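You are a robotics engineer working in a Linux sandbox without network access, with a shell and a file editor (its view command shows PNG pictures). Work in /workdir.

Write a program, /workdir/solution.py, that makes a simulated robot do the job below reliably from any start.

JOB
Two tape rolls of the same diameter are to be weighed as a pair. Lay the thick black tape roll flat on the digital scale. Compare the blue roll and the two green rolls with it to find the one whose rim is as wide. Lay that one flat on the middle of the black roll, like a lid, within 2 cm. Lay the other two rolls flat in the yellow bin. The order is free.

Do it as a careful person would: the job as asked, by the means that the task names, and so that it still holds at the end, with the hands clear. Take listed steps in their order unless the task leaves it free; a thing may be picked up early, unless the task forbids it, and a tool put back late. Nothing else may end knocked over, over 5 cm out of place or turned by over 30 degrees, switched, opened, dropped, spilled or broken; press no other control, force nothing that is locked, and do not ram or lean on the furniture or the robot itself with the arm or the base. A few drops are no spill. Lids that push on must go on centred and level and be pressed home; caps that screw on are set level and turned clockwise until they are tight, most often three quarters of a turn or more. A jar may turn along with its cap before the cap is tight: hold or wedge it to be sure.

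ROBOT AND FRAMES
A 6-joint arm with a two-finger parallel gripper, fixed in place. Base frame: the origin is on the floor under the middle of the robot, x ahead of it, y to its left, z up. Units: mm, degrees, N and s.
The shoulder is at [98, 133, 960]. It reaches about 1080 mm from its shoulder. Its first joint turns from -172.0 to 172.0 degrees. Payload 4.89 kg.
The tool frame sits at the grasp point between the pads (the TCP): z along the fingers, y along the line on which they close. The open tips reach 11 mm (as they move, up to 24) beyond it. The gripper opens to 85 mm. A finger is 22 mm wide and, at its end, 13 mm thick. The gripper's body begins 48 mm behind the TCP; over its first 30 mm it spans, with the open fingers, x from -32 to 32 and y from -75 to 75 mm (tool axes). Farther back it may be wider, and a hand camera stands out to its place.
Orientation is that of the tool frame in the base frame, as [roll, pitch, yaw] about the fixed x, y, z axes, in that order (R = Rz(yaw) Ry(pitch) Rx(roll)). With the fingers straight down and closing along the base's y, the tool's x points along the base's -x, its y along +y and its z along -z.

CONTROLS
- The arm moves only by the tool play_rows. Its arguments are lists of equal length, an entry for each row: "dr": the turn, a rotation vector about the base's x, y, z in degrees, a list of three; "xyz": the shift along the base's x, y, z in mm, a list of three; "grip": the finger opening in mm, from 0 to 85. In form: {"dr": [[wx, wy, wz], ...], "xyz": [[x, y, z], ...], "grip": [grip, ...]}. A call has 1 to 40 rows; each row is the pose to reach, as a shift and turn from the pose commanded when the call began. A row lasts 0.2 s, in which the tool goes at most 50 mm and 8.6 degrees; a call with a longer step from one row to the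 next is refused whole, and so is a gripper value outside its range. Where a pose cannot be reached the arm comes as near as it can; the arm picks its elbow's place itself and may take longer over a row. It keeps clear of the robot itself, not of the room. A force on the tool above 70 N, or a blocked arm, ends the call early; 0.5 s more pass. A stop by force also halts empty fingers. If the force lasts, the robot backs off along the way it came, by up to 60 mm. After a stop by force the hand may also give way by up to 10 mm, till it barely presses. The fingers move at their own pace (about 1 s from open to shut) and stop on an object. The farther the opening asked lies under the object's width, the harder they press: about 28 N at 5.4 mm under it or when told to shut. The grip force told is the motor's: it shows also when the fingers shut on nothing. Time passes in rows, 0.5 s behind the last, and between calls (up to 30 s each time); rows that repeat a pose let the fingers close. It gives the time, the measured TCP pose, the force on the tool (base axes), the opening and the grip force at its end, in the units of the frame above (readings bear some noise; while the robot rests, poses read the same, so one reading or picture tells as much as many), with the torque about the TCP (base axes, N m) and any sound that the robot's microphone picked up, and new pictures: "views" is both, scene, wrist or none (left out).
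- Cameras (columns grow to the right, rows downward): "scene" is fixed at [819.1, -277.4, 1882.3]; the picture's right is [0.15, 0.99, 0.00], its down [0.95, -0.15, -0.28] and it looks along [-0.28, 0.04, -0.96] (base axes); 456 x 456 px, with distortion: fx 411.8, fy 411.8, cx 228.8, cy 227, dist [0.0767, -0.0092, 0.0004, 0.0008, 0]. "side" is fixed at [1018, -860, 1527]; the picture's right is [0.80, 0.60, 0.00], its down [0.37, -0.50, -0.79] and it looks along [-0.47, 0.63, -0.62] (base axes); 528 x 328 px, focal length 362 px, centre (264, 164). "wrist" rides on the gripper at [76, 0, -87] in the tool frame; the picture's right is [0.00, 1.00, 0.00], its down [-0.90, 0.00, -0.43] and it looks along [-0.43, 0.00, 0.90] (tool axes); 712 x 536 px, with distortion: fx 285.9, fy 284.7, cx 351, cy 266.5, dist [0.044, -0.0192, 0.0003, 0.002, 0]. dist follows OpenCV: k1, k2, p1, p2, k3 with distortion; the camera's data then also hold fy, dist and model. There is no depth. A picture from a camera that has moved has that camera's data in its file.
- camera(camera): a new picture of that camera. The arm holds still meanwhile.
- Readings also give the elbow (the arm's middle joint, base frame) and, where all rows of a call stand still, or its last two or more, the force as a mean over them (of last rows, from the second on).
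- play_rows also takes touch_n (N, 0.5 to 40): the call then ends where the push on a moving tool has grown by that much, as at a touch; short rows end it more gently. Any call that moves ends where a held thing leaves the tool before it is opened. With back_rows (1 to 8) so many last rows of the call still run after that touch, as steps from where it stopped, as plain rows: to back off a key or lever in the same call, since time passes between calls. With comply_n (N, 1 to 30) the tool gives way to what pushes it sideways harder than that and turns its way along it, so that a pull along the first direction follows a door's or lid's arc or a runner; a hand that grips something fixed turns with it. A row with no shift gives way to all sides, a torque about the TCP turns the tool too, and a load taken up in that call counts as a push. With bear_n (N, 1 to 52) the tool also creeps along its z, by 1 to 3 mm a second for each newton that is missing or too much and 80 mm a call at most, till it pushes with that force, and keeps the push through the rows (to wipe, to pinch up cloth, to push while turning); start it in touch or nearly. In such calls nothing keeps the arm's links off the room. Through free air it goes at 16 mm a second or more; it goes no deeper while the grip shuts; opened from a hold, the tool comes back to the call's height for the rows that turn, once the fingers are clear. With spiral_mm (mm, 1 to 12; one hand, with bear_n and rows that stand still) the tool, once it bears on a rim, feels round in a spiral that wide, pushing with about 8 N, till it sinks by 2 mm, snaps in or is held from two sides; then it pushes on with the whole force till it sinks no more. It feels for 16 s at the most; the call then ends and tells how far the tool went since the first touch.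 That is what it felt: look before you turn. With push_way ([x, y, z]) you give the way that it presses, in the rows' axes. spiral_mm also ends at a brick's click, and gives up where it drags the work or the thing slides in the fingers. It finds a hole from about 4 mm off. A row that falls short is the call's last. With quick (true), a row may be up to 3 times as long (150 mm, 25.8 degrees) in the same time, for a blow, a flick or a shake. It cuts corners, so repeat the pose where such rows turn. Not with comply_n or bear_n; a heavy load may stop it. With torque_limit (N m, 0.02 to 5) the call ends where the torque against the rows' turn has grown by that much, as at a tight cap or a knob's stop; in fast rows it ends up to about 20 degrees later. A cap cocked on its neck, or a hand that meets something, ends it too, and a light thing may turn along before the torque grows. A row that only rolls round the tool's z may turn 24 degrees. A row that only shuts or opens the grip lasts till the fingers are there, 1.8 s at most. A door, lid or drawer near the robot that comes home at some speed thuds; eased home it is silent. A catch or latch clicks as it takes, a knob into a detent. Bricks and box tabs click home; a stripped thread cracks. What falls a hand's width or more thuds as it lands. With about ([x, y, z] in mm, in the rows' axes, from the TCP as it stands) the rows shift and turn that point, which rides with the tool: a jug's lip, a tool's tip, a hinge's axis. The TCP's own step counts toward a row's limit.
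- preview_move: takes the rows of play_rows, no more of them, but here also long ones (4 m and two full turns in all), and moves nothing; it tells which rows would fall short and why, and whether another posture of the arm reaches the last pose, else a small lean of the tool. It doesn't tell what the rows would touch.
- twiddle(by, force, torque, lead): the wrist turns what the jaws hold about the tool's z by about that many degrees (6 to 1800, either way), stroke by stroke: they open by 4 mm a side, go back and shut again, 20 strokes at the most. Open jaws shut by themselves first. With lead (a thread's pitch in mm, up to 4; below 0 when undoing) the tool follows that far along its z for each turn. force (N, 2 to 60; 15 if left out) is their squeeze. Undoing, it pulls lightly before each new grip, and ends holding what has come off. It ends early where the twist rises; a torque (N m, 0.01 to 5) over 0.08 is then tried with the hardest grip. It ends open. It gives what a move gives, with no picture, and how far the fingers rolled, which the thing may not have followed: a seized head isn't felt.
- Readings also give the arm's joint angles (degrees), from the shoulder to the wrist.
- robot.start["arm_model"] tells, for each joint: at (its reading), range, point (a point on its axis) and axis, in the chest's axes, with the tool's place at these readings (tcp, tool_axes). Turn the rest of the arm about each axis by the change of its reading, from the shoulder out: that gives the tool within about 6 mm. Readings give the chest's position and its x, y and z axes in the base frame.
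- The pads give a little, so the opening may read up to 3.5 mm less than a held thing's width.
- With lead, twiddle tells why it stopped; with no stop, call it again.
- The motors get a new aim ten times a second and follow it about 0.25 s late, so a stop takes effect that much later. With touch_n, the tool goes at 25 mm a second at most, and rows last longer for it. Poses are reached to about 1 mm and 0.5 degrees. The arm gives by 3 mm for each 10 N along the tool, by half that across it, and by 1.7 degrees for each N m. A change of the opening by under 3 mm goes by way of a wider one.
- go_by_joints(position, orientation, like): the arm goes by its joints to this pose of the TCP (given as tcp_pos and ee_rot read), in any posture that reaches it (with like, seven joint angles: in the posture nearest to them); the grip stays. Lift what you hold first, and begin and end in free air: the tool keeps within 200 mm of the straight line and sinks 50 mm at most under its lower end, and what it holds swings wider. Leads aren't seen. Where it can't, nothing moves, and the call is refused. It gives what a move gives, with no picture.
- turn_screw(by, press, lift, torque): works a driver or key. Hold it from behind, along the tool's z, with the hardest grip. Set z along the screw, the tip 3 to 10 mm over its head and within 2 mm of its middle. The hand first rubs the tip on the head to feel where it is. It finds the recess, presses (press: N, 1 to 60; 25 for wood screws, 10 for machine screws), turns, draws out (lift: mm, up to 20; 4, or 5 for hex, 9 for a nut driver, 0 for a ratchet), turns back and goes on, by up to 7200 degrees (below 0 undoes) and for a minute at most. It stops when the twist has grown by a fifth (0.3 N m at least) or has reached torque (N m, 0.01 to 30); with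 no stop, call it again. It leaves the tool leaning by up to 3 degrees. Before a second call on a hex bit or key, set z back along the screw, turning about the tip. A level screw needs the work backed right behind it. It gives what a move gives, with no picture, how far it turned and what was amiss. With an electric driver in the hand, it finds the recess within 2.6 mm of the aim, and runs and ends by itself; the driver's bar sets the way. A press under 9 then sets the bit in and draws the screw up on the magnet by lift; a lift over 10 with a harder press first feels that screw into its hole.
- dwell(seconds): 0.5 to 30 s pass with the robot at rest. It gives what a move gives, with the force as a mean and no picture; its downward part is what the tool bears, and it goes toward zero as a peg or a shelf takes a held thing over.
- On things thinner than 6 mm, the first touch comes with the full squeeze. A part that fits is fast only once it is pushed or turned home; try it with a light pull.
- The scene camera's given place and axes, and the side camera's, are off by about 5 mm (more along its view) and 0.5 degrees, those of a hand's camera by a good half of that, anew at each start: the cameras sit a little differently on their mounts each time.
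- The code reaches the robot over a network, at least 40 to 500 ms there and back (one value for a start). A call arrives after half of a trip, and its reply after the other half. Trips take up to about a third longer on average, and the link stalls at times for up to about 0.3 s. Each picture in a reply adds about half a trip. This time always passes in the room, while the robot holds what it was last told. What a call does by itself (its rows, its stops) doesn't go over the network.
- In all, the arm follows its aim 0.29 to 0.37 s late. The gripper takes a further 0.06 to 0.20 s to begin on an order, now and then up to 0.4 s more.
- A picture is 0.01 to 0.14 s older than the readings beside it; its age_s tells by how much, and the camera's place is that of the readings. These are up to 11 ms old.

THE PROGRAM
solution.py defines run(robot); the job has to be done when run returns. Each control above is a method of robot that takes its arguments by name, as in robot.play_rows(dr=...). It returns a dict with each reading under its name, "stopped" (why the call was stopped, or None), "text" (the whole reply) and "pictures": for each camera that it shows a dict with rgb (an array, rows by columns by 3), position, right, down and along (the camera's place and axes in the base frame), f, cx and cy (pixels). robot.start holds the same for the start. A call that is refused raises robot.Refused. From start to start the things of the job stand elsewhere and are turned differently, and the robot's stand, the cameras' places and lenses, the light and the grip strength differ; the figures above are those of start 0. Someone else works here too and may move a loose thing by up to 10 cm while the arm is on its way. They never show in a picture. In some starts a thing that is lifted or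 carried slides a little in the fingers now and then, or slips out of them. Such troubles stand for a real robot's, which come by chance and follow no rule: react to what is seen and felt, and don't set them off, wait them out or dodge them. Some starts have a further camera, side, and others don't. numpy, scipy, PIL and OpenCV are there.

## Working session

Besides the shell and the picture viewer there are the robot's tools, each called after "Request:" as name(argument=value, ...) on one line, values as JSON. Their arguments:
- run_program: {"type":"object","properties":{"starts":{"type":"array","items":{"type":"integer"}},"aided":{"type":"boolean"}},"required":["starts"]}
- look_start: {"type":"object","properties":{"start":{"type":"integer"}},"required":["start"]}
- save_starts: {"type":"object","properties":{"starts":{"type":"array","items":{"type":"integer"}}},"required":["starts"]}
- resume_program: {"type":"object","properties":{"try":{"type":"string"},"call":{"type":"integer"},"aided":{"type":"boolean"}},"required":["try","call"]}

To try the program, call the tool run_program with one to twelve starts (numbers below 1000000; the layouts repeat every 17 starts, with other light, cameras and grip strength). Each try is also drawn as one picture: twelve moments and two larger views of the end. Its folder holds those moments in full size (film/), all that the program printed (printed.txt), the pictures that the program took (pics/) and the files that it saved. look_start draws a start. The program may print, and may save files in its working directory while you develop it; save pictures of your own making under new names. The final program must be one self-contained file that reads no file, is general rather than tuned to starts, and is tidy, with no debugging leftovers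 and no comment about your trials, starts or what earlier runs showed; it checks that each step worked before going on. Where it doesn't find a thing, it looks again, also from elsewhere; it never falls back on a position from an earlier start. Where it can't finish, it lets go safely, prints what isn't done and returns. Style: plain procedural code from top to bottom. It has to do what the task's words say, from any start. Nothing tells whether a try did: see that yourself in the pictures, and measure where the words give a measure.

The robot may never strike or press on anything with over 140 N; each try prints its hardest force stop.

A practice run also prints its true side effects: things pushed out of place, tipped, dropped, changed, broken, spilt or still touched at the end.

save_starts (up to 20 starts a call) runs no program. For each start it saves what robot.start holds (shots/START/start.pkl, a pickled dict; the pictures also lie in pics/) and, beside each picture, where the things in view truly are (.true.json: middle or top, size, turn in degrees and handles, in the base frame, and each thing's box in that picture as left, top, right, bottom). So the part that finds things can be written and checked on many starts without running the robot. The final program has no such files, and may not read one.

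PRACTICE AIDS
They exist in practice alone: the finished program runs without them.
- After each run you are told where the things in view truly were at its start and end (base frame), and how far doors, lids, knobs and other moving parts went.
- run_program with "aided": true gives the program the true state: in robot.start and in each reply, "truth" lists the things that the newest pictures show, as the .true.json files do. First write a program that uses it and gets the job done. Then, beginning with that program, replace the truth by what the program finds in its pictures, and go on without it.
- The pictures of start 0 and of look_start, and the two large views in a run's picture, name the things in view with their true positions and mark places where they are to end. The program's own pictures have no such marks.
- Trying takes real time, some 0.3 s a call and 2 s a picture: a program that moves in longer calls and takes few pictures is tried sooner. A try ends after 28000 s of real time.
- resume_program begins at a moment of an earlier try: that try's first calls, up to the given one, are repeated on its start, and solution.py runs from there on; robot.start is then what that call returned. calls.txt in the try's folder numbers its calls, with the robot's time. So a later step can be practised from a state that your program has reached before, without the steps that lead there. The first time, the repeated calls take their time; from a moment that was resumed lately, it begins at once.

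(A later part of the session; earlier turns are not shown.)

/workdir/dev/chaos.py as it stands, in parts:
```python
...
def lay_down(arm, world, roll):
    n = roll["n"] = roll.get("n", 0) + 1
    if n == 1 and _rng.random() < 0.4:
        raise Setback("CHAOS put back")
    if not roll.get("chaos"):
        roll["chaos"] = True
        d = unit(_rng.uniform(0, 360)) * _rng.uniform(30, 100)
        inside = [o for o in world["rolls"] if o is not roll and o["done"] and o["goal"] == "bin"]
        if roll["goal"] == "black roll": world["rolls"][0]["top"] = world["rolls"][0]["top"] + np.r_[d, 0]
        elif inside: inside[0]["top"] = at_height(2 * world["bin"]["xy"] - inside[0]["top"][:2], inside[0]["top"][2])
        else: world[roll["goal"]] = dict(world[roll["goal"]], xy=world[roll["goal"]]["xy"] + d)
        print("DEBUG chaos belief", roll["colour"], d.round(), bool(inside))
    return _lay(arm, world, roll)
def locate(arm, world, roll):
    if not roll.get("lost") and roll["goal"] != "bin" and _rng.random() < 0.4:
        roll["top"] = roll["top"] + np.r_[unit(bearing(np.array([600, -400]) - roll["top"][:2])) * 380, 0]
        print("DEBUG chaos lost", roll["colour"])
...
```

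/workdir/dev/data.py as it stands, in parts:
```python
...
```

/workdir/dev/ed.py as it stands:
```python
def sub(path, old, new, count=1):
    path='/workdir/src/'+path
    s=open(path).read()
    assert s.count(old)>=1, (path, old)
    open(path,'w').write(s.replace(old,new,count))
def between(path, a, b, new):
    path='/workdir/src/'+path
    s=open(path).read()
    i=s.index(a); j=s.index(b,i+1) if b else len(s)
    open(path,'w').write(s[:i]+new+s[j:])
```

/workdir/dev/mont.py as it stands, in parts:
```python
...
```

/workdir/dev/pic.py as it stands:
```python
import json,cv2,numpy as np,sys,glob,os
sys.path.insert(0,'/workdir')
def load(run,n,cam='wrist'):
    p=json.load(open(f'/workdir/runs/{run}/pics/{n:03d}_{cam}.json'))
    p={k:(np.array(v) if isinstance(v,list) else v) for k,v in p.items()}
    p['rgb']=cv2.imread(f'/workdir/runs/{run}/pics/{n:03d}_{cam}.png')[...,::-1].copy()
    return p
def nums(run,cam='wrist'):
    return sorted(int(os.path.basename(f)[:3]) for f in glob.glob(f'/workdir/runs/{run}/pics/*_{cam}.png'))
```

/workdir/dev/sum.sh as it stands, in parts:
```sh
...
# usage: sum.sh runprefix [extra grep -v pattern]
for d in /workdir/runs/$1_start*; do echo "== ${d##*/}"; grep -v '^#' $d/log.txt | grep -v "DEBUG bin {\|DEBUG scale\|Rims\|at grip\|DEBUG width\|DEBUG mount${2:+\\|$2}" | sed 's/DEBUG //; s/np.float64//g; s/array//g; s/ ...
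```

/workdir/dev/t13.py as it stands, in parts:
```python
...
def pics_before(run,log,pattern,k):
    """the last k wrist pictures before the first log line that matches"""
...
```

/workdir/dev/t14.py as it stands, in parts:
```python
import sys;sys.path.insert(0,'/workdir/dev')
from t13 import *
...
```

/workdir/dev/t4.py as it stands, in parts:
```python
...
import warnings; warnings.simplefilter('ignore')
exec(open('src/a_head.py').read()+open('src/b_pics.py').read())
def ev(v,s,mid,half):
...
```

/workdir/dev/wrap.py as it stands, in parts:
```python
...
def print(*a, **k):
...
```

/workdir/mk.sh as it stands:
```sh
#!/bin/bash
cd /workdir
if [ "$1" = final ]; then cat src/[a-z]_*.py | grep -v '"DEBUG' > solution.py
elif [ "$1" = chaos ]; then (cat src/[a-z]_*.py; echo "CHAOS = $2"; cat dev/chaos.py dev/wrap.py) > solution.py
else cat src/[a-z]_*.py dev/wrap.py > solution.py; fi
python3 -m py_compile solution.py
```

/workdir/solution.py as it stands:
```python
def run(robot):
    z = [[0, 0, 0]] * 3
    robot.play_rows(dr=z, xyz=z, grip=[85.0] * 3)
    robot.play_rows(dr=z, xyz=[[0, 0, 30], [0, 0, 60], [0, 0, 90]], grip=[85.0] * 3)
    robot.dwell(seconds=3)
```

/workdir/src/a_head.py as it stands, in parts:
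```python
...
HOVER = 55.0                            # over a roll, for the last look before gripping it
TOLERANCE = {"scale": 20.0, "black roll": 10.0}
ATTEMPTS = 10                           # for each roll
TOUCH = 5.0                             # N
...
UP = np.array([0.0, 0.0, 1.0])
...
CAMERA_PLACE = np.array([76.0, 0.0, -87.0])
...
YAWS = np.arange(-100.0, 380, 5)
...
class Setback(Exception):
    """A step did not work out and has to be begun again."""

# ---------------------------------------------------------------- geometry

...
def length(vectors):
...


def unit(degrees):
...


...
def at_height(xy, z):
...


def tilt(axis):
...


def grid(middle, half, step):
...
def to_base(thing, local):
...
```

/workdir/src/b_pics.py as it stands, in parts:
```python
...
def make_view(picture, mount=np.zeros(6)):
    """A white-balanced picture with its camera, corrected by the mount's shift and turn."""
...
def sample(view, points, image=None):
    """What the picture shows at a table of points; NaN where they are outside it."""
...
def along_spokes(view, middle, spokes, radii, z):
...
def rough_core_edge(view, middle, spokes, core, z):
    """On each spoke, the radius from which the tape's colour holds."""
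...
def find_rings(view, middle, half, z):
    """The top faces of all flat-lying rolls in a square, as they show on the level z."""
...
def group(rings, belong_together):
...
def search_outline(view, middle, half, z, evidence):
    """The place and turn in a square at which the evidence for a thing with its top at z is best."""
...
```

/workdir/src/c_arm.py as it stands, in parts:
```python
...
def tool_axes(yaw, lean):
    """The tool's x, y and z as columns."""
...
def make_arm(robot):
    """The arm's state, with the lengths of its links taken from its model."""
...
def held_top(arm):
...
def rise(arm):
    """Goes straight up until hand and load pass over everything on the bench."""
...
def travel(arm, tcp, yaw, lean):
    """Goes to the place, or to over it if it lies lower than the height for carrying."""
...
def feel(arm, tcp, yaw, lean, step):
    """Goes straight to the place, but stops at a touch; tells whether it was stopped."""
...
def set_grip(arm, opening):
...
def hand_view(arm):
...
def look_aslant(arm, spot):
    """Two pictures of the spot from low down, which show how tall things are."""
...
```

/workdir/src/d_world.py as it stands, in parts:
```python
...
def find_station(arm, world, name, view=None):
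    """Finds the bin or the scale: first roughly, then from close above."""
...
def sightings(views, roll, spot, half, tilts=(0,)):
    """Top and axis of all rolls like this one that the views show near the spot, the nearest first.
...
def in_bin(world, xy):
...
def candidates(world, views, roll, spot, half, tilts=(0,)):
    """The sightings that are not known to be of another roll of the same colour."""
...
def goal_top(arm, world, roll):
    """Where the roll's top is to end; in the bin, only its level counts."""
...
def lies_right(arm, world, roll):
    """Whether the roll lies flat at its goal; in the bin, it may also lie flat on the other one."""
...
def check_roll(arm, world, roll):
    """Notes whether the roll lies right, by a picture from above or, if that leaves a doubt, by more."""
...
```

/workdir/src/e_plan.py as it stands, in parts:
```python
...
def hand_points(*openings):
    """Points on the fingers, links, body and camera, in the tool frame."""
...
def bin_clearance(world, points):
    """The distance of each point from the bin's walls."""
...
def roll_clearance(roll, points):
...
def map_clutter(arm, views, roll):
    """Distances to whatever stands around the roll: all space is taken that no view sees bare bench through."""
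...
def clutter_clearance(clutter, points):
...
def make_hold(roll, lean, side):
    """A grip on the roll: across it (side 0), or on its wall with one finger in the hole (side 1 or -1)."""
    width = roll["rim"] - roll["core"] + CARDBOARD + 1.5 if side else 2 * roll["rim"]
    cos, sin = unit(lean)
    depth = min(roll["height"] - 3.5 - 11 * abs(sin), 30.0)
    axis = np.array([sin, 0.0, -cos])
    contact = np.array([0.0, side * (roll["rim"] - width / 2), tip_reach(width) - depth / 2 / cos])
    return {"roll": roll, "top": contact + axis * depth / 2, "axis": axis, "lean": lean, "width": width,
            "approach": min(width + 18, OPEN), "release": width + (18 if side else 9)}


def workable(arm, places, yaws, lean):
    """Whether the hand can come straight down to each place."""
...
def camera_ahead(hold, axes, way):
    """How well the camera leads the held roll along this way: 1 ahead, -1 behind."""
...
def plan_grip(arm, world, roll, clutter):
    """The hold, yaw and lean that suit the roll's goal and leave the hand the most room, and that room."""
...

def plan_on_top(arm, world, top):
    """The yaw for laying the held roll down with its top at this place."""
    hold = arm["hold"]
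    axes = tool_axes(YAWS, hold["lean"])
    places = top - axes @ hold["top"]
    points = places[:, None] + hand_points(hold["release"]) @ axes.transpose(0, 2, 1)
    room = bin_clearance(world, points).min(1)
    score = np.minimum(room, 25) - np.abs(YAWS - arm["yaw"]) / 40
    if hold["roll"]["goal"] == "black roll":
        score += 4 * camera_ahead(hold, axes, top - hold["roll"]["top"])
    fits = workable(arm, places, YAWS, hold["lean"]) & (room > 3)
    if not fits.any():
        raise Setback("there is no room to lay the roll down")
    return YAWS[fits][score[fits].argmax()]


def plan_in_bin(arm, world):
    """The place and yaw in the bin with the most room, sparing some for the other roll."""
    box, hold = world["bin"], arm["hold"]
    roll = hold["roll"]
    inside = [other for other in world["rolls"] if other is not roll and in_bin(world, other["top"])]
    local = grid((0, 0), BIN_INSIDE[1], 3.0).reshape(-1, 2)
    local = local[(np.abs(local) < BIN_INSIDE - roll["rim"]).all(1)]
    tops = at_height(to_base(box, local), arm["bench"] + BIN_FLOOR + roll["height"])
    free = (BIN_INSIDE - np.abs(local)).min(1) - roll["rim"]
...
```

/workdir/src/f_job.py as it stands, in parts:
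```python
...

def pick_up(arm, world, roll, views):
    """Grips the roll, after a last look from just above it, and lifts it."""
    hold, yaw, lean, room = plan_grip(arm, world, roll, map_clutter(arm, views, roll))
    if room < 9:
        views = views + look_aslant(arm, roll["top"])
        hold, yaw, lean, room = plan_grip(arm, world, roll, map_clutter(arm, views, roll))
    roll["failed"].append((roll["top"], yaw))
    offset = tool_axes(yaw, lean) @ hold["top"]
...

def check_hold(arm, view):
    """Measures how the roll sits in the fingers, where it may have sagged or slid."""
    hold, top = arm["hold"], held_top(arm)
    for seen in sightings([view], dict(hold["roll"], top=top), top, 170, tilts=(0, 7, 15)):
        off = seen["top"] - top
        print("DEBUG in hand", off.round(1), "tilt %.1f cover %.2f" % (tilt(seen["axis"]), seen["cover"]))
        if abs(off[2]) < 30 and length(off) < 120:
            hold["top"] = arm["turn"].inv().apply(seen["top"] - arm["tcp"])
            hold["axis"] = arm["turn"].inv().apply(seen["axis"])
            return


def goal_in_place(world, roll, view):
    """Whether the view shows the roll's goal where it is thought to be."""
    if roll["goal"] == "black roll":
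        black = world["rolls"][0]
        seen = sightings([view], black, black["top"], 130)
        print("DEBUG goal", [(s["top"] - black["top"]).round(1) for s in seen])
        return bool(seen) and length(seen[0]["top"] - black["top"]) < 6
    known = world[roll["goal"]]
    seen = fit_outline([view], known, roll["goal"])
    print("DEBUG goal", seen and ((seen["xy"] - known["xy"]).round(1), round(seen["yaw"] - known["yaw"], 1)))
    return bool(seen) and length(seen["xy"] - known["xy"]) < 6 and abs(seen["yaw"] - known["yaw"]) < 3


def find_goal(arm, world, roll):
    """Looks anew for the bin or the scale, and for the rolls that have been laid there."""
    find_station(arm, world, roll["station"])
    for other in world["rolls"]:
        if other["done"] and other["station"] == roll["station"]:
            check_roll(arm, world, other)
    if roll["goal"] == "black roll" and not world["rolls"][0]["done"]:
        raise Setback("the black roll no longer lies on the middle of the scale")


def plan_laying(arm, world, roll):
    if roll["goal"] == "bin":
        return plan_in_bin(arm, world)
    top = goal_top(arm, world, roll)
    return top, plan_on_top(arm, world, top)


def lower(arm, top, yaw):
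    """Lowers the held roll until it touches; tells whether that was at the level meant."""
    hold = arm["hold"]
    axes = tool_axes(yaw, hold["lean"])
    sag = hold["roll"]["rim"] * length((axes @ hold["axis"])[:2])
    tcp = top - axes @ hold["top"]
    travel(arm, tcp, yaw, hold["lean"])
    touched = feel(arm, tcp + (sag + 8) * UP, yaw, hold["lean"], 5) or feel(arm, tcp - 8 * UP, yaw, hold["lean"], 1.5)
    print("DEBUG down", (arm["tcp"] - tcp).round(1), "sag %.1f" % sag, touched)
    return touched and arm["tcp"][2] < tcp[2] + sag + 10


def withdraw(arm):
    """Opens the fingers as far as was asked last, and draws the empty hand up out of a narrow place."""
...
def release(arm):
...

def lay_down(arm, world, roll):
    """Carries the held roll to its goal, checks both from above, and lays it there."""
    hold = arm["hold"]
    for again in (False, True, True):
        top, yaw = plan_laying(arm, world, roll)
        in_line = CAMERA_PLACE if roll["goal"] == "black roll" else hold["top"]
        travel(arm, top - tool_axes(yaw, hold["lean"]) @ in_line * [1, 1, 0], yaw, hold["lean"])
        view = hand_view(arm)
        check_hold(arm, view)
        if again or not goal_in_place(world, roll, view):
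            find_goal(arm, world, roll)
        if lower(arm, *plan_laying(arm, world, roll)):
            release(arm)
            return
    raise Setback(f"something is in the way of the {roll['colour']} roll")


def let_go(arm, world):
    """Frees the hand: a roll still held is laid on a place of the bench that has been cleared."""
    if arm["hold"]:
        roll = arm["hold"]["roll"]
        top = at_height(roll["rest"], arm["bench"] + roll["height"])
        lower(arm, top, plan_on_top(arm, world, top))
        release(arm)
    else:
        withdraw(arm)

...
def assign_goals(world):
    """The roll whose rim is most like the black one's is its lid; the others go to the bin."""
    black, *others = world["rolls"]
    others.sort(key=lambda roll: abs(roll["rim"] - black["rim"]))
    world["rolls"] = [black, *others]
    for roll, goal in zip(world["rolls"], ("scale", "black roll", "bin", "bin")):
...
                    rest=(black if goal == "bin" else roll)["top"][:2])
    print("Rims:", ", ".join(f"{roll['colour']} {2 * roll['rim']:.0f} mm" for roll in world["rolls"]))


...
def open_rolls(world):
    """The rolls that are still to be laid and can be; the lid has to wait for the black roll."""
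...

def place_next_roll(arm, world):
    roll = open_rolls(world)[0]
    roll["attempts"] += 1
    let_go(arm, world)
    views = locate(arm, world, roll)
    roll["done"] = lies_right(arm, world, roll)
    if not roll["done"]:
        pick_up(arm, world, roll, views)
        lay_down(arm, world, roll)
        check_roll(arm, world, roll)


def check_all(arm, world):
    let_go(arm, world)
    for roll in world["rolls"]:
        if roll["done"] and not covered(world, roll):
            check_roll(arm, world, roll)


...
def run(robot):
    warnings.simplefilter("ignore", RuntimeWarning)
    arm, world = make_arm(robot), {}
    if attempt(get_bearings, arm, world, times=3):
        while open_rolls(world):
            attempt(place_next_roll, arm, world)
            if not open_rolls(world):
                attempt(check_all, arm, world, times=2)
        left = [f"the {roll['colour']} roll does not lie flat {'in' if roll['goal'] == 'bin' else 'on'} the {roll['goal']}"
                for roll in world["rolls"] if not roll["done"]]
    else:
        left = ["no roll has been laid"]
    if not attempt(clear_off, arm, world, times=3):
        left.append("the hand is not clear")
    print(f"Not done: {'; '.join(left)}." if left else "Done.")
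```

```bash
cd /workdir && cat > /tmp/e5.py <<'EOF'
import sys; sys.path.insert(0,'/workdir/dev')
from ed import *
sub('a_head.py','ATTEMPTS = 10 ','ATTEMPTS = 12 ')
sub('e_plan.py','''"axis": axis, "lean": lean, "width": width,
''','''"axis": axis, "lean": lean, "width": width, "depth": depth,
''')
between('e_plan.py','def plan_on_top','def plan_in_bin','''def room_for_laying(arm, world, top, clutter=None):
    """For each of YAWS, the room that the hand has when the held roll's top is at this place."""
    hold = arm["hold"]
    axes = tool_axes(YAWS, hold["lean"])
    places = top - axes @ hold["top"]
    points = places[:, None] + hand_points(hold["release"]) @ axes.transpose(0, 2, 1)
    room = bin_clearance(world, points)
    if clutter:
        room = np.minimum(room, clutter_clearance(clutter, points))
    return np.where(workable(arm, places, YAWS, hold["lean"]), room.min(1), -np.inf)


def plan_on_top(arm, world):
    """The place and yaw for laying the held roll on the scale or on the black roll."""
    hold = arm["hold"]
    top = goal_top(arm, world, hold["roll"])
    room = room_for_laying(arm, world, top)
    score = np.minimum(room, 25) - np.abs(YAWS - arm["yaw"]) / 40
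    if hold["roll"]["goal"] == "black roll":
        score += 4 * camera_ahead(hold, tool_axes(YAWS, hold["lean"]), top - hold["roll"]["top"])
    if room.max() < 3:
        raise Setback(f"there is no room for the hand over the {hold['roll']['goal']}")
    return top, YAWS[np.where(room >= 3, score, -np.inf).argmax()]


def plan_aside(arm, world):
    """The place and yaw for putting the held roll aside: where it, or one as large, was taken from the bench."""
    roll = arm["hold"]["roll"]
    others = [other for other in world["rolls"] if other is not roll]
    best = (-50.0, roll["top"], arm["yaw"])
    for place in world["cleared"]:
        top = at_height(place["xy"], arm["bench"] + roll["height"])
        if place["rim"] > roll["rim"] - 3 and all(roll_clearance(other, top - 15 * UP) > roll["rim"] for other in others):
            score = (np.minimum(room_for_laying(arm, world, top, place["clutter"]), 40)
                     - np.abs(YAWS - arm["yaw"]) / 40 - length(top - held_top(arm)) / 50)
            if score.max() > best[0]:
                best = (score.max(), top, YAWS[score.argmax()])
    return best[1:]


''')
between('f_job.py','def pick_up','def goal_in_place','''def check_hold(arm, view):
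    """Measures how the roll sits in the fingers; returns how far it has sagged or slid."""
    hold, top = arm["hold"], held_top(arm)
    for seen in sightings([view], dict(hold["roll"], top=top), top, 170, tilts=(0, 7, 15)):
        off = seen["top"] - top
        print("DEBUG in hand", off.round(1), "tilt %.1f cover %.2f" % (tilt(seen["axis"]), seen["cover"]))
        if abs(off[2]) < 45 and length(off) < 120:
            hold["top"] = arm["turn"].inv().apply(seen["top"] - arm["tcp"])
            hold["axis"] = arm["turn"].inv().apply(seen["axis"])
            return length(off)
    return 0.0


def grip(arm, world, roll, hold, yaw, lean):
    """Closes the fingers on the roll, after a last look from just above it."""
    offset = tool_axes(yaw, lean) @ hold["top"]
    hover = roll["top"] - offset + HOVER * (roll["axis"] if hold["top"][1] else UP)
    arm["grip"] = hold["approach"]
    travel(arm, hover, yaw, lean)
    if feel(arm, hover, yaw, lean, 10):
        raise Setback(f"something is in the way over the {roll['colour']} roll")
    seen = candidates(world, [hand_view(arm)], roll, roll["top"], 170, tilts={0, round(tilt(roll["axis"]) / 12) * 12})
    print("DEBUG hover", [(s["top"] - roll["top"]).round(1) for s in seen])
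    if not seen or length(seen[0]["top"][:2] - roll["top"][:2]) > 5:
        roll["top"] = seen[0]["top"] if seen else roll["top"]
        raise Setback(f"the {roll['colour']} roll does not show where it was")
    tcp = at_height(seen[0]["top"][:2], roll["top"][2]) - offset
    if feel(arm, tcp, yaw, lean, 4) and length(arm["tcp"] - tcp) > 4:
        raise Setback(f"the fingers met something at the {roll['colour']} roll")
    print("DEBUG at grip", (arm["tcp"] - tcp).round(1))
    set_grip(arm, 0)
    print("DEBUG width", arm["width"], round(hold["width"], 1))
    if abs(arm["width"] - hold["width"]) > 5:
        arm["grip"] = hold["approach"]
        raise Setback(f"the fingers did not get the {roll['colour']} roll")
    arm["hold"] = hold


def pick_up(arm, world, roll, views):
    """Chooses a grip from the views, takes the roll, lifts it and makes sure that it sits well."""
    clutter = map_clutter(arm, views, roll)
    hold, yaw, lean, room = plan_grip(arm, world, roll, clutter)
    if room < 9:
        clutter = map_clutter(arm, views + look_aslant(arm, roll["top"]), roll)
        hold, yaw, lean, room = plan_grip(arm, world, roll, clutter)
    roll["failed"].append((roll["top"], yaw))
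    grip(arm, world, roll, hold, yaw, lean)
    roll["failed"].pop()
    if abs(roll["top"][2] - roll["height"] - arm["bench"]) < 4 and not in_bin(world, roll["top"]):
        world["cleared"].append({"xy": roll["top"][:2], "rim": roll["rim"], "clutter": clutter})
    rise(arm)
    if check_hold(arm, hand_view(arm)) > hold["depth"] / 2 + 2 and roll["attempts"] < ATTEMPTS / 2:
        raise Setback(f"the {roll['colour']} roll has slid in the fingers")


''')
between('f_job.py','def find_goal','def lower','''def find_goal(arm, world, roll):
    """Looks anew, with an empty hand, for the roll's goal and for the rolls that have been laid there."""
    before = goal_top(arm, world, roll)
    if roll["goal"] == "black roll":
        check_roll(arm, world, world["rolls"][0])
    else:
        find_station(arm, world, roll["goal"])
    for other in world["rolls"]:
        if other["done"] and other["goal"] == roll["goal"]:
            check_roll(arm, world, other)
    roll["goal_state"] = "certain" if length(goal_top(arm, world, roll) - before) < 6 else "found"


''')
between('f_job.py','def lay_down','# ------','''def lay_down(arm, world, roll):
    """Carries the held roll to its goal, checks both from above, and lays it there."""
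    hold = arm["hold"]
    plan = plan_in_bin if roll["goal"] == "bin" else plan_on_top
    top, yaw = plan(arm, world)
    in_line = CAMERA_PLACE if roll["goal"] == "black roll" else hold["top"]
    travel(arm, top - tool_axes(yaw, hold["lean"]) @ in_line * [1, 1, 0], yaw, hold["lean"])
    view = hand_view(arm)
    check_hold(arm, view)
    as_expected = roll["goal_state"] == "certain" or goal_in_place(world, roll, view)
    if not (as_expected and lower(arm, *plan(arm, world))):
        roll["goal_state"] = "in doubt"
        raise Setback(f"the place for the {roll['colour']} roll is not as expected")
    release(arm)


def let_go(arm, world):
    """Frees the hand and draws it up; a roll still held is put aside."""
    if arm["hold"]:
        lower(arm, *plan_aside(arm, world))
        release(arm)
    else:
        withdraw(arm)


''')
sub('f_job.py','''        roll.update(goal=goal, station="bin" if goal == "bin" else "scale", done=False, attempts=0, failed=[],
                    rest=(black if goal == "bin" else roll)["top"][:2])''','''        roll.update(goal=goal, goal_state="found", done=False, attempts=0, failed=[])''')
between('f_job.py','def place_next_roll','def check_all','''def place_next_roll(arm, world):
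    """One attempt at the next roll. Only in the bin may a roll stay as it has fallen."""
    roll = open_rolls(world)[0]
    roll["attempts"] += 1
    let_go(arm, world)
    if roll["goal_state"] == "in doubt":
        find_goal(arm, world, roll)
        return
    views = locate(arm, world, roll)
    roll["done"] = roll["goal"] == "bin" and lies_right(arm, world, roll)
    if not roll["done"]:
        pick_up(arm, world, roll, views)
        lay_down(arm, world, roll)
        check_roll(arm, world, roll)


''')
sub('f_job.py','make_arm(robot), {}','make_arm(robot), {"cleared": []}')
EOF
python3 /tmp/e5.py; sed -i 's/if n == 1 and _rng.random() < 0.4/if n == 1 and _rng.random() < 0.3/' dev/chaos.py; ./mk.sh chaos 0; sed -n '/def roll_clearance/,/^def map/p' src/e_plan.py
```

```text
def roll_clearance(roll, points):
    beside = length(points[..., :2] - roll["top"][:2]) - roll["rim"]
    above = points[..., 2] - roll["top"][2]
    return np.where(above > 0, np.hypot(above, np.maximum(beside, 0)), beside)


def map_clutter(arm, views, roll):
```

```bash
cd /workdir && cat > /tmp/e6.py <<'EOF'
import sys; sys.path.insert(0,'/workdir/dev')
from ed import *
sub('e_plan.py','''        top = at_height(place["xy"], arm["bench"] + roll["height"])
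        if place["rim"] > roll["rim"] - 3 and all(roll_clearance(other, top - 15 * UP) > roll["rim"] for other in others):
''','''        free = min([place["rim"]] + [length(other["top"][:2] - place["xy"]) - other["rim"] for other in others])
        if free > roll["rim"] - 3:
            top = at_height(place["xy"], arm["bench"] + roll["height"])
''')
EOF
python3 /tmp/e6.py; ./mk.sh chaos 0; for d in runs/015_start*; do echo -n "${d##*start}: "; grep "DEBUG grip green" $d/log.txt | awk '{printf "%s ",$8}'; echo; done; grep -A7 "grip blue hold lean 0 side -46 yaw 265" runs/015_start28/log.txt | cut -c1-100; python3 - <<'EOF'
import sys;sys.path.insert(0,'/workdir/dev')
from t13 import *
log=open('/workdir/runs/015_start28/log.txt').read()
print(pics_before('015_start28',log,'Setback: the blue roll is no longer',1))
EOF
```

```text
17: 0 0 0 0 0 0 0 0 0 0 0 0 0 0 0 0 0 0 0 0 0 
18: 23 23 
19: 23 23 
20: 0 0 0 
22: 23 23 
28: 23 23 23 23 23 23 23 23 23 23 23 23 23 23 23 23 23 23 23 23 23 
DEBUG grip blue hold lean 0 side -46 yaw 265 lean 0 room 15.7
# 86 t224 8 rows g37  [765.7, 15.1, 1010.1] w 37.5 F [-0.7, -0.7, -0.2] M [-0.04, -0.02, -0.02]  
# 87 t228 7 rows g37 touch [762.9, 14.1, 933.2] w 37.5 F [0.2, 0.3, 0.3] M [0.03, 0.04, -0.01]  
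# 88 camera {'camera': 'wrist'}
DEBUG hover []
Setback: the blue roll is no longer where it was.
# 89 t231 3 rows g37  [763.0, 14.1, 932.4] w 37.5 F [-0.5, 0.3, -0.8] M [0.01, 0.0, -0.01]  
# 90 t233 7 rows g37 touch [763.4, 14.9, 967.2] w 37.5 F [-0.8, 0.2, 0.9] M [-0.03, -0.01, -0.01]  
[114]
```

Request:
run_program(starts=[17,19,21,23,28,32])

```text
start 17: the program ran to its end; ended at 687 s after 246 calls; force stops 0; side effects: none; picture: runs/018_start17/film.png
truly, at the start (base frame, mm): duct tape middle [508.0, -224.0, 874.0], turned 28.0 degrees; digital scale pan top [416.0, -373.0, 868.0], turned -135.0 degrees; masking tape middle [680.0, 24.0, 862.0], turned -33.0 degrees; insulating tape middle [805.0, -208.0, 859.0], turned -162.0 degrees; done bin top [591.0, -527.0, 854.0], turned 45.0 degrees; insulating tape middle [865.0, -427.0, 859.0], turned -127.0 degrees; digital scale middle [403.0, -360.0, 859.0], turned -135.0 degrees; digital scale tare button middle [303.0, -339.0, 869.0], slid to -0.0 (shut 0.0, open 2.0); finished parts bin middle [591.0, -527.0, 905.0], turned 45.0 degrees
truly, at the end (base frame, mm): duct tape middle [414.0, -374.0, 892.0], turned 33.0 degrees; digital scale pan top [416.0, -373.0, 868.0], turned -135.0 degrees; masking tape middle [413.0, -374.0, 928.0], turned 165.0 degrees; insulating tape middle [556.0, -524.0, 863.0], turned -26.0 degrees; done bin top [591.0, -527.0, 854.0], turned 45.0 degrees; insulating tape middle [640.0, -539.0, 863.0], turned -39.0 degrees; digital scale middle [403.0, -360.0, 859.0], turned -135.0 degrees; digital scale tare button middle [303.0, -339.0, 869.0], slid to -0.0 (shut 0.0, open 2.0); finished parts bin middle [591.0, -527.0, 905.0], turned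 45.0 degrees
truly, parts that move: digital scale tare button slides from 0 (shut) to 2 (open) mm: -0 at the start, -0 to -0 on the way, -0 at the end; printer lid turns from 0 (shut) to 88 (open) degrees: -0 at the start, -0 to -0 on the way, -0 at the end; PRINT key slides from 0 (shut) to 3 (open) mm: -0 at the start, -0 to -0 on the way, -0 at the end; printer's switch turns from 0 (shut) to 90 (open) degrees: 0 at the start, 0 to 0 on the way, 0 at the end; heater's switch turns from 0 (shut) to 90 (open) degrees: 0 at the start, 0 to 0 on the way, 0 at the end
Rims: black 115 mm, blue 112 mm, green 62 mm, green 62 mm
Setback: the place for the black roll is not as expected.
Setback: the place for the blue roll is not as expected.
Setback: the place for the green roll is not as expected.
Setback: the place for the green roll is not as expected.
Done.

start 19: the program ran to its end; ended at 669 s after 275 calls; force stops 0; side effects: none; picture: runs/018_start19/film.png
truly, at the start (base frame, mm): duct tape middle [481.0, -305.0, 874.0], turned 62.0 degrees; digital scale pan top [310.0, -409.0, 868.0], turned -135.0 degrees; masking tape middle [506.0, -73.0, 862.0], turned 153.0 degrees; insulating tape middle [587.0, -507.0, 859.0], turned 129.0 degrees; done bin top [467.0, -622.0, 854.0], turned 45.0 degrees; insulating tape middle [695.0, -170.0, 859.0], turned 33.0 degrees; earth lead middle [835.0, -107.0, 853.0]
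truly, at the end (base frame, mm): duct tape middle [295.0, -396.0, 892.0], turned 68.0 degrees; digital scale pan top [310.0, -409.0, 868.0], turned -135.0 degrees; masking tape middle [294.0, -396.0, 928.0], turned 92.0 degrees; insulating tape middle [438.0, -627.0, 863.0], turned -9.0 degrees; done bin top [467.0, -622.0, 854.0], turned 45.0 degrees; insulating tape middle [516.0, -636.0, 863.0], turned 179.0 degrees; earth lead middle [835.0, -107.0, 853.0]
truly, parts that move: printer lid turns from 0 (shut) to 88 (open) degrees: -0 at the start, -0 to -0 on the way, -0 at the end; digital scale tare button slides from 0 (shut) to 2 (open) mm: -0 at the start, -0 to -0 on the way, -0 at the end; PRINT key slides from 0 (shut) to 3 (open) mm: -0 at the start, -0 to -0 on the way, -0 at the end; printer's switch turns from 0 (shut) to 90 (open) degrees: 0 at the start, 0 to 0 on the way, 0 at the end; heater's switch turns from 0 (shut) to 90 (open) degrees: 0 at the start, 0 to 0 on the way, 0 at the end
Rims: black 114 mm, blue 111 mm, green 62 mm, green 62 mm
Setback: the place for the black roll is not as expected.
Setback: the black roll does not show where it was.
Setback: the place for the blue roll is not as expected.
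Setback: the place for the green roll is not as expected.
Setback: CHAOS put back.
Setback: the place for the green roll is not as expected.
Done.

start 21: the program ran to its end; ended at 747 s after 253 calls; force stops 0; side effects: none; picture: runs/018_start21/film.png
truly, at the start (base frame, mm): duct tape middle [566.0, -104.0, 874.0], turned 162.0 degrees; digital scale pan top [416.0, -373.0, 868.0], turned -135.0 degrees; masking tape middle [797.0, 43.0, 862.0], turned 81.0 degrees; insulating tape middle [603.0, -400.0, 859.0], turned 147.0 degrees; done bin top [573.0, -587.0, 854.0], turned 45.0 degrees; insulating tape middle [726.0, -226.0, 859.0], turned 149.0 degrees
truly, at the end (base frame, mm): duct tape middle [415.0, -376.0, 892.0], turned 127.0 degrees; digital scale pan top [416.0, -373.0, 868.0], turned -135.0 degrees; masking tape middle [414.0, -378.0, 928.0], turned 79.0 degrees; insulating tape middle [621.0, -599.0, 863.0], turned -55.0 degrees; done bin top [573.0, -587.0, 854.0], turned 45.0 degrees; insulating tape middle [541.0, -589.0, 863.0], turned -12.0 degrees
truly, parts that move: digital scale tare button slides from 0 (shut) to 2 (open) mm: -0 at the start, -0 to -0 on the way, -0 at the end; PRINT key slides from 0 (shut) to 3 (open) mm: -0 at the start, -0 to -0 on the way, -0 at the end; printer's switch turns from 0 (shut) to 90 (open) degrees: 0 at the start, 0 to 0 on the way, 0 at the end; printer lid turns from 0 (shut) to 88 (open) degrees: -0 at the start, -0 to -0 on the way, -0 at the end
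Rims: black 114 mm, blue 111 mm, green 62 mm, green 61 mm
Setback: the place for the black roll is not as expected.
Setback: the blue roll does not show where it was.
Setback: the place for the blue roll is not as expected.
Setback: the place for the green roll is not as expected.
Setback: the place for the green roll is not as expected.
Done.

start 23: the program ran to its end; ended at 744 s after 274 calls; force stops 0; side effects: none; picture: runs/018_start23/film.png
truly, at the start (base frame, mm): duct tape middle [519.0, -287.0, 874.0], turned 86.0 degrees; digital scale pan top [416.0, -444.0, 868.0], turned -135.0 degrees; masking tape middle [770.0, -3.0, 862.0], turned 80.0 degrees; insulating tape middle [641.0, -410.0, 859.0], turned -127.0 degrees; done bin top [565.0, -577.0, 854.0], turned -41.0 degrees; insulating tape middle [731.0, -221.0, 859.0], turned 107.0 degrees
truly, at the end (base frame, mm): duct tape middle [415.0, -444.0, 892.0], turned 88.0 degrees; digital scale pan top [416.0, -444.0, 868.0], turned -135.0 degrees; masking tape middle [415.0, -445.0, 928.0], turned 86.0 degrees; insulating tape middle [571.0, -613.0, 863.0], turned 93.0 degrees; done bin top [565.0, -577.0, 854.0], turned -41.0 degrees; insulating tape middle [562.0, -539.0, 863.0], turned -1.0 degrees
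truly, parts that move: digital scale tare button slides from 0 (shut) to 2 (open) mm: -0 at the start, -0 to -0 on the way, -0 at the end; PRINT key slides from 0 (shut) to 3 (open) mm: -0 at the start, -0 to -0 on the way, -0 at the end; printer's switch turns from 0 (shut) to 90 (open) degrees: 0 at the start, 0 to 0 on the way, 0 at the end; printer lid turns from 0 (shut) to 88 (open) degrees: -0 at the start, -0 to -0 on the way, -0 at the end
Rims: black 115 mm, blue 111 mm, green 62 mm, green 62 mm
Setback: CHAOS put back.
Setback: the place for the black roll is not as expected.
Setback: the place for the blue roll is not as expected.
Setback: the place for the green roll is not as expected.
Setback: CHAOS put back.
Setback: the place for the green roll is not as expected.
Setback: the green roll slipped out of the fingers.
Done.

start 28: the program ran to its end; ended at 897 s after 329 calls; force stops 0; side effects: none; picture: runs/018_start28/film.png
truly, at the start (base frame, mm): duct tape middle [509.0, -226.0, 874.0], turned 142.0 degrees; digital scale pan top [416.0, -444.0, 868.0], turned -135.0 degrees; masking tape middle [810.0, 11.0, 862.0], turned 1.0 degrees; insulating tape middle [869.0, -482.0, 859.0], turned -38.0 degrees; done bin top [542.0, -600.0, 854.0], turned 136.0 degrees; insulating tape middle [797.0, -275.0, 859.0], turned -142.0 degrees; digital scale tare button middle [303.0, -409.0, 869.0], slid to -0.0 (shut 0.0, open 2.0); digital scale middle [403.0, -431.0, 859.0], turned -135.0 degrees
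truly, at the end (base frame, mm): duct tape middle [414.0, -444.0, 892.0], turned 152.0 degrees; digital scale pan top [416.0, -444.0, 868.0], turned -135.0 degrees; masking tape middle [414.0, -443.0, 928.0], turned -75.0 degrees; insulating tape middle [505.0, -598.0, 863.0], turned -95.0 degrees; done bin top [542.0, -600.0, 854.0], turned 136.0 degrees; insulating tape middle [581.0, -599.0, 863.0], turned -156.0 degrees; digital scale tare button middle [303.0, -409.0, 869.0], slid to -0.0 (shut 0.0, open 2.0); digital scale middle [403.0, -431.0, 859.0], turned -135.0 degrees
truly, parts that move: digital scale tare button slides from 0 (shut) to 2 (open) mm: -0 at the start, -0 to -0 on the way, -0 at the end; PRINT key slides from 0 (shut) to 3 (open) mm: -0 at the start, -0 to -0 on the way, -0 at the end; printer lid turns from 0 (shut) to 88 (open) degrees: -0 at the start, -0 to -0 on the way, -0 at the end; printer's switch turns from 0 (shut) to 90 (open) degrees: 0 at the start, 0 to 0 on the way, 0 at the end; heater's switch turns from 0 (shut) to 90 (open) degrees: 0 at the start, 0 to 0 on the way, 0 at the end
Rims: black 115 mm, blue 111 mm, green 62 mm, green 61 mm
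Setback: CHAOS put back.
Setback: the black roll slipped out of the fingers.
Setback: the place for the black roll is not as expected.
Setback: the black roll slipped out of the fingers.
Setback: the blue roll does not show where it was.
Setback: the place for the blue roll is not as expected.
Setback: the blue roll slipped out of the fingers.
Setback: CHAOS put back.
Setback: the green roll slipped out of the fingers.
Setback: the place for the green roll is not as expected.
Setback: the green roll slipped out of the fingers.
Setback: the place for the green roll is not as expected.
Setback: the green roll slipped out of the fingers.
Done.

start 32: the program ran to its end; ended at 854 s after 322 calls; force stops 0; side effects: none; picture: runs/018_start32/film.png
truly, at the start (base frame, mm): duct tape middle [521.0, -327.0, 874.0], turned -2.0 degrees; digital scale pan top [345.0, -444.0, 868.0], turned -135.0 degrees; masking tape middle [659.0, -220.0, 862.0], turned -77.0 degrees; insulating tape middle [612.0, -484.0, 859.0], turned 146.0 degrees; done bin top [484.0, -594.0, 854.0], turned -47.0 degrees; insulating tape middle [759.0, -300.0, 859.0], turned 137.0 degrees
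truly, at the end (base frame, mm): duct tape middle [343.0, -445.0, 892.0], turned -7.0 degrees; digital scale pan top [345.0, -444.0, 868.0], turned -135.0 degrees; masking tape middle [341.0, -445.0, 928.0], turned -57.0 degrees; insulating tape middle [497.0, -553.0, 863.0], turned -119.0 degrees; done bin top [484.0, -594.0, 854.0], turned -47.0 degrees; insulating tape middle [468.0, -643.0, 863.0], turned -17.0 degrees
truly, parts that move: printer lid turns from 0 (shut) to 88 (open) degrees: -0 at the start, -0 to -0 on the way, -0 at the end; PRINT key slides from 0 (shut) to 3 (open) mm: -0 at the start, -0 to -0 on the way, -0 at the end; digital scale tare button slides from 0 (shut) to 2 (open) mm: -0 at the start, -0 to -0 on the way, -0 at the end; printer's switch turns from 0 (shut) to 90 (open) degrees: 0 at the start, 0 to 0 on the way, 0 at the end; heater's switch turns from 0 (shut) to 90 (open) degrees: 0 at the start, 0 to 0 on the way, 0 at the end
Rims: black 114 mm, blue 111 mm, green 62 mm, green 61 mm
Setback: the black roll has slid in the fingers.
Setback: the black roll slipped out of the fingers.
Setback: the place for the black roll is not as expected.
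Setback: the black roll slipped out of the fingers.
Setback: the place for the blue roll is not as expected.
Setback: the place for the green roll is not as expected.
Setback: CHAOS put back.
Setback: the green roll slipped out of the fingers.
Setback: the place for the green roll is not as expected.
Done.
```

```bash
cd /workdir && grep -h "DEBUG scale\|DEBUG goal" runs/018_start19/log.txt | head -3 | sed 's/np.float64//g; s/array//g' | cut -c1-130; for s in 19 21 28; do grep -h -B14 -A16 "does not show" runs/018_start$s/log.txt | grep "DEBUG hover\|DEBUG located\|DEBUG grip"| cut -c1-90; echo; done; cat > dev/t15.py <<'EOF'
import sys;sys.path.insert(0,'/workdir/dev')
from t13 import *
run='018_start19'
log=open(f'/workdir/runs/{run}/log.txt').read()
mount=np.array(re.search(r'mount \[(.*?)\]',log).group(1).split(),float)
ns=pics_before(run,log,'DEBUG scale',2); print(ns)
ims=[]
for n in ns:
    v=make_view(load(run,n),mount)
    im=(np.clip(np.nan_to_num(sample(v,at_height(grid((297,-396),180,0.7),868.))),0,1.2)*210).astype(np.uint8).copy()
    for xy,c in (((297,-396),(0,255,0)),((284,-384),(255,0,0))):
        q=to_base({'xy':np.array(xy),'yaw':225.},SCALE_TOP*np.array([[1,1],[-1,1],[-1,-1],[1,-1.]]))
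        for p in q: cv2.circle(im,tuple(((p-(297,-396))/.7+257).astype(int)[::-1].tolist()),3,c,-1)
    ims.append(im)
    r=search_outline(v,np.array([297,-396.]),210,868.,scale_evidence); print(r)
log=open('/workdir/runs/015_start28/log.txt').read()
ims.append(cv2.resize(load('015_start28',114)['rgb'],(684,515)))
cv2.imwrite('/workdir/dev/m1.png',np.hstack(ims)[...,::-1])
EOF
python3 dev/t15.py
```

```text
DEBUG scale {'xy': ([ 284.09730113, -383.74688378]), 'yaw': (225.38276122343947), 'top': (868.3330381785272)} 850.3330381785272
DEBUG goal (([-9.3,  5.5]), (6.8))
DEBUG goal (([1.2, 1.1]), (-0.5))
DEBUG located black [ 482.1 -305.3  898.6] tilt 0.3 cover 1.00
DEBUG grip black hold lean 0 side -47 yaw 190 lean 0 room 61.6
DEBUG hover [array([58.7, -9.1, -0.3])]
DEBUG located black [ 540.2 -314.2  898.5] tilt 0.1 cover 1.00
DEBUG grip black hold lean 0 side -47 yaw 190 lean 0 room 59.5
DEBUG hover [array([ 0.5,  0.2, -0.1])]

DEBUG located blue [797.4  44.  875. ] tilt 0.1 cover 1.00
DEBUG grip blue hold lean 0 side -46 yaw 265 lean 0 room 19.6
DEBUG hover []
DEBUG located blue [797.4  43.9 874.9] tilt 0.5 cover 1.00
DEBUG grip blue hold lean 0 side 46 yaw 205 lean 0 room 18.9
DEBUG hover [array([ 0.6,  1. , -0.7])]

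DEBUG located blue [810.1  11.4 875.3] tilt 0.2 cover 1.00
DEBUG grip blue hold lean 0 side -46 yaw 270 lean 0 room 16.3
DEBUG hover []
DEBUG located blue [810.   11.4 875.7] tilt 0.0 cover 1.00
DEBUG grip blue hold lean 0 side 46 yaw 205 lean 0 room 18.5
DEBUG hover [array([ 0.1,  0.4, -0.5])]

[23, 25]
{'xy': array([ 223.37823732, -608.69893291]), 'yaw': 272.0, 'top': 868.0, 'score': np.float32(0.6038354)}
{'xy': array([ 292.6839612 , -400.16795022]), 'yaw': 224.0, 'top': 868.0, 'score': np.float32(0.6229507)}
```

View /workdir/dev/m1.png

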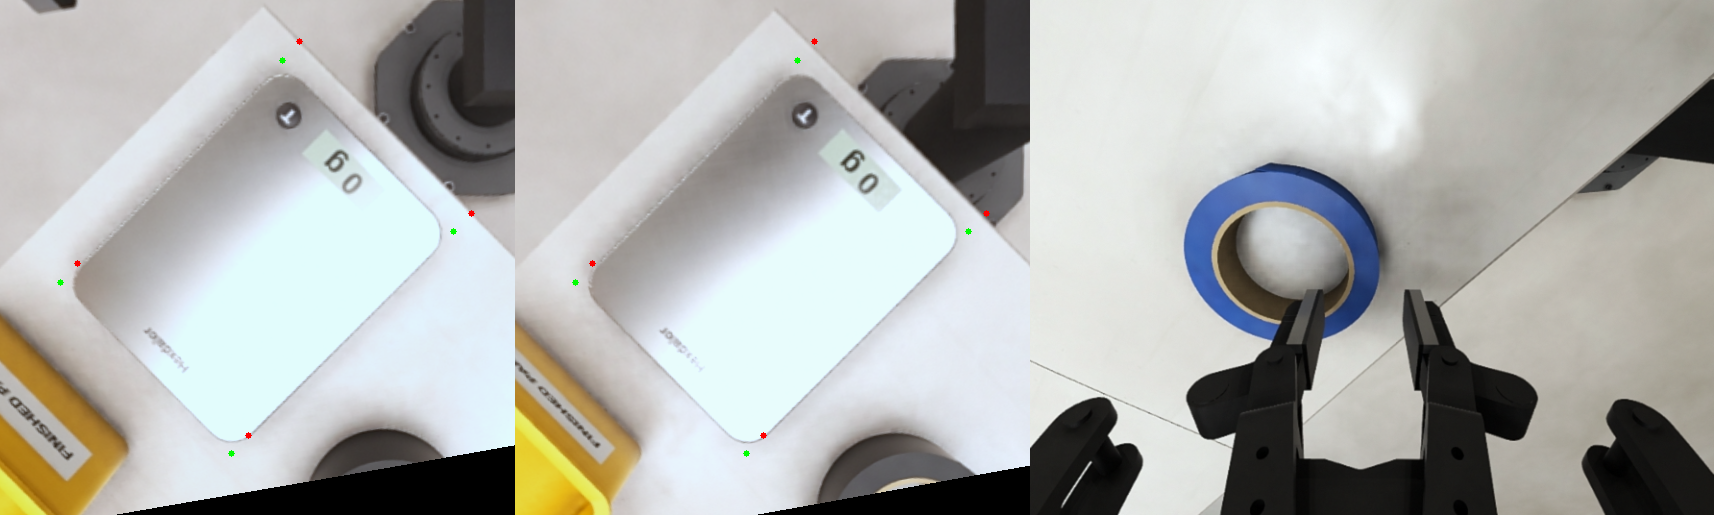

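```bash
cd /workdir && cat > dev/t16.py <<'EOF'
import sys;sys.path.insert(0,'/workdir/dev')
from t13 import *
def dbg(run,n,top):
    log=open(f'/workdir/runs/{run}/log.txt').read()
    mount=np.array(re.search(r'mount \[(.*?)\]',log).group(1).split(),float)
    v=make_view(load(run,n),mount); top=np.array(top)
    orig=S.measure_ring
    def spy(view,m,c,z):
        r=orig(view,m,c,z)
        if length(m-top[:2])<25: print('  peak',(m-top[:2]).round(),round(float(c),1),r and (r['colour'],r['cover'],round(r['core'],1)))
        return r
    S.measure_ring=spy; S.find_rings(v,top,170,top[2]); S.measure_ring=orig
    sp=unit(np.arange(0,360,5.))
    for c in (36,38.,41,44):
        rad,good=rough_core_edge(v,top[:2],sp,c,top[2]); print(' core',c,good.sum(),np.percentile(rad[good],[10,50,90]).round(1) if good.any() else '', (lambda r:r and r['cover'])(orig(v,top[:2],c,top[2])))
    print(np.nanmedian(along_spokes(v,top[:2],sp,np.array([39.6,47,51]),top[2]),axis=0).round(2).tolist())
dbg('015_start28',114,[810.2,11.2,875.3])
log=open('/workdir/runs/018_start21/log.txt').read()
dbg('018_start21',pics_before('018_start21',log,'Setback: the blue roll does not',1)[0],[797.4,44,875.])
EOF
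python3 dev/t16.py; cat dev/t10.py
```

```text
  peak [ -8. -14.] 25.2 None
 core 36 65 [41.8 41.8 41.8] 0.875
 core 38.0 65 [41.8 41.8 41.8] 0.875
 core 41 65 [41.8 41.8 41.8] 0.875
 core 44 65 [41.4 42.2 42.2] 0.875
[[0.8199999928474426, 0.7400000095367432, 0.5799999833106995], [0.25999999046325684, 0.4099999964237213, 0.7699999809265137], [0.27000001072883606, 0.41999998688697815, 0.7799999713897705]]
  peak [ -8. -12.] 25.2 None
 core 36 65 [41.  41.8 42.5] 0.875
 core 38.0 65 [41.  41.8 42.6] 0.875
 core 41 65 [41.  41.8 42.6] 0.875
 core 44 65 [41.4 42.2 42.2] 0.875
[[0.7699999809265137, 0.699999988079071, 0.5899999737739563], [0.28999999165534973, 0.44999998807907104, 0.7900000214576721], [0.28999999165534973, 0.46000000834465027, 0.7799999713897705]]
import sys,time;sys.path.insert(0,'dev')
from data import *
from pic import *
from solution import *
print=__builtins__.print
import warnings; warnings.simplefilter('ignore')
N=[0,0]
def ev(pic,s,tag,verbose):
    v=make_view(pic); t=time.time(); rs=find_rings(v,np.array([650,-250.]),650,875.); t=time.time()-t
    txt=[];used=set()
    for c,xy,R,z in rolls(s):
        hit=None
        for k,r in enumerate(rs):
            f=(v['eye'][2]-z)/(v['eye'][2]-875); p=v['eye']+(r['point']-v['eye'])*f
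            if np.linalg.norm(p[:2]-xy)<30: hit=(r,p,f);used.add(k)
        u=project(v,np.r_[xy,z])
        if hit:
            N[0]+=1;N[1]+=hit[0]['cover']
            r,p,f=hit; txt.append(f"{c[:3]}{'' if c==r['colour'] else '!!'} e{np.linalg.norm(p[:2]-xy):.0f} c{r['cover']:.1f}")
        elif 20<u[0]<v['image'].shape[1]-20 and 20<u[1]<(290 if tag=='w' else v['image'].shape[0]-20): txt.append(f'{c} MISS {u.round()}')
    txt+=[f"FALSE {r['colour']} {r['point'].round()} {r['core']:.0f} {r['cover']:.1f}" for k,r in enumerate(rs) if k not in used]
    l=' | '.join(txt)
    if verbose or 'MISS' in l or 'FALSE' in l or '!!' in l: print(s,tag,f'{t:.1f}s',l)
for s,d in starts():
    ev(d['pictures']['scene'],s,'s',0);ev(d['pictures']['wrist'],s,'w',0)
for s,o in views():
    for r in o[1:]: ev(r['pictures']['wrist'],s,'w',0)
print(N[0],N[1]/N[0])
mount=np.array([2.33,-1.21,-0.08,-0.19,0.13,0.15])
for n,mid,z,c in ((109,(339,-312),1010.5,'blue'),(48,(415,-375),1031,'black')):
    view=make_view(load('005_start0',n),mount);t=time.time()
    top=np.r_[mid,z]
    print([(s['top'].round(1),tilt(s['axis']).round(1),s['cover']) for s in sightings([view],{'top':top,'colour':c,'core':41.2},top,100,(0,7,15))],time.time()-t)
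```

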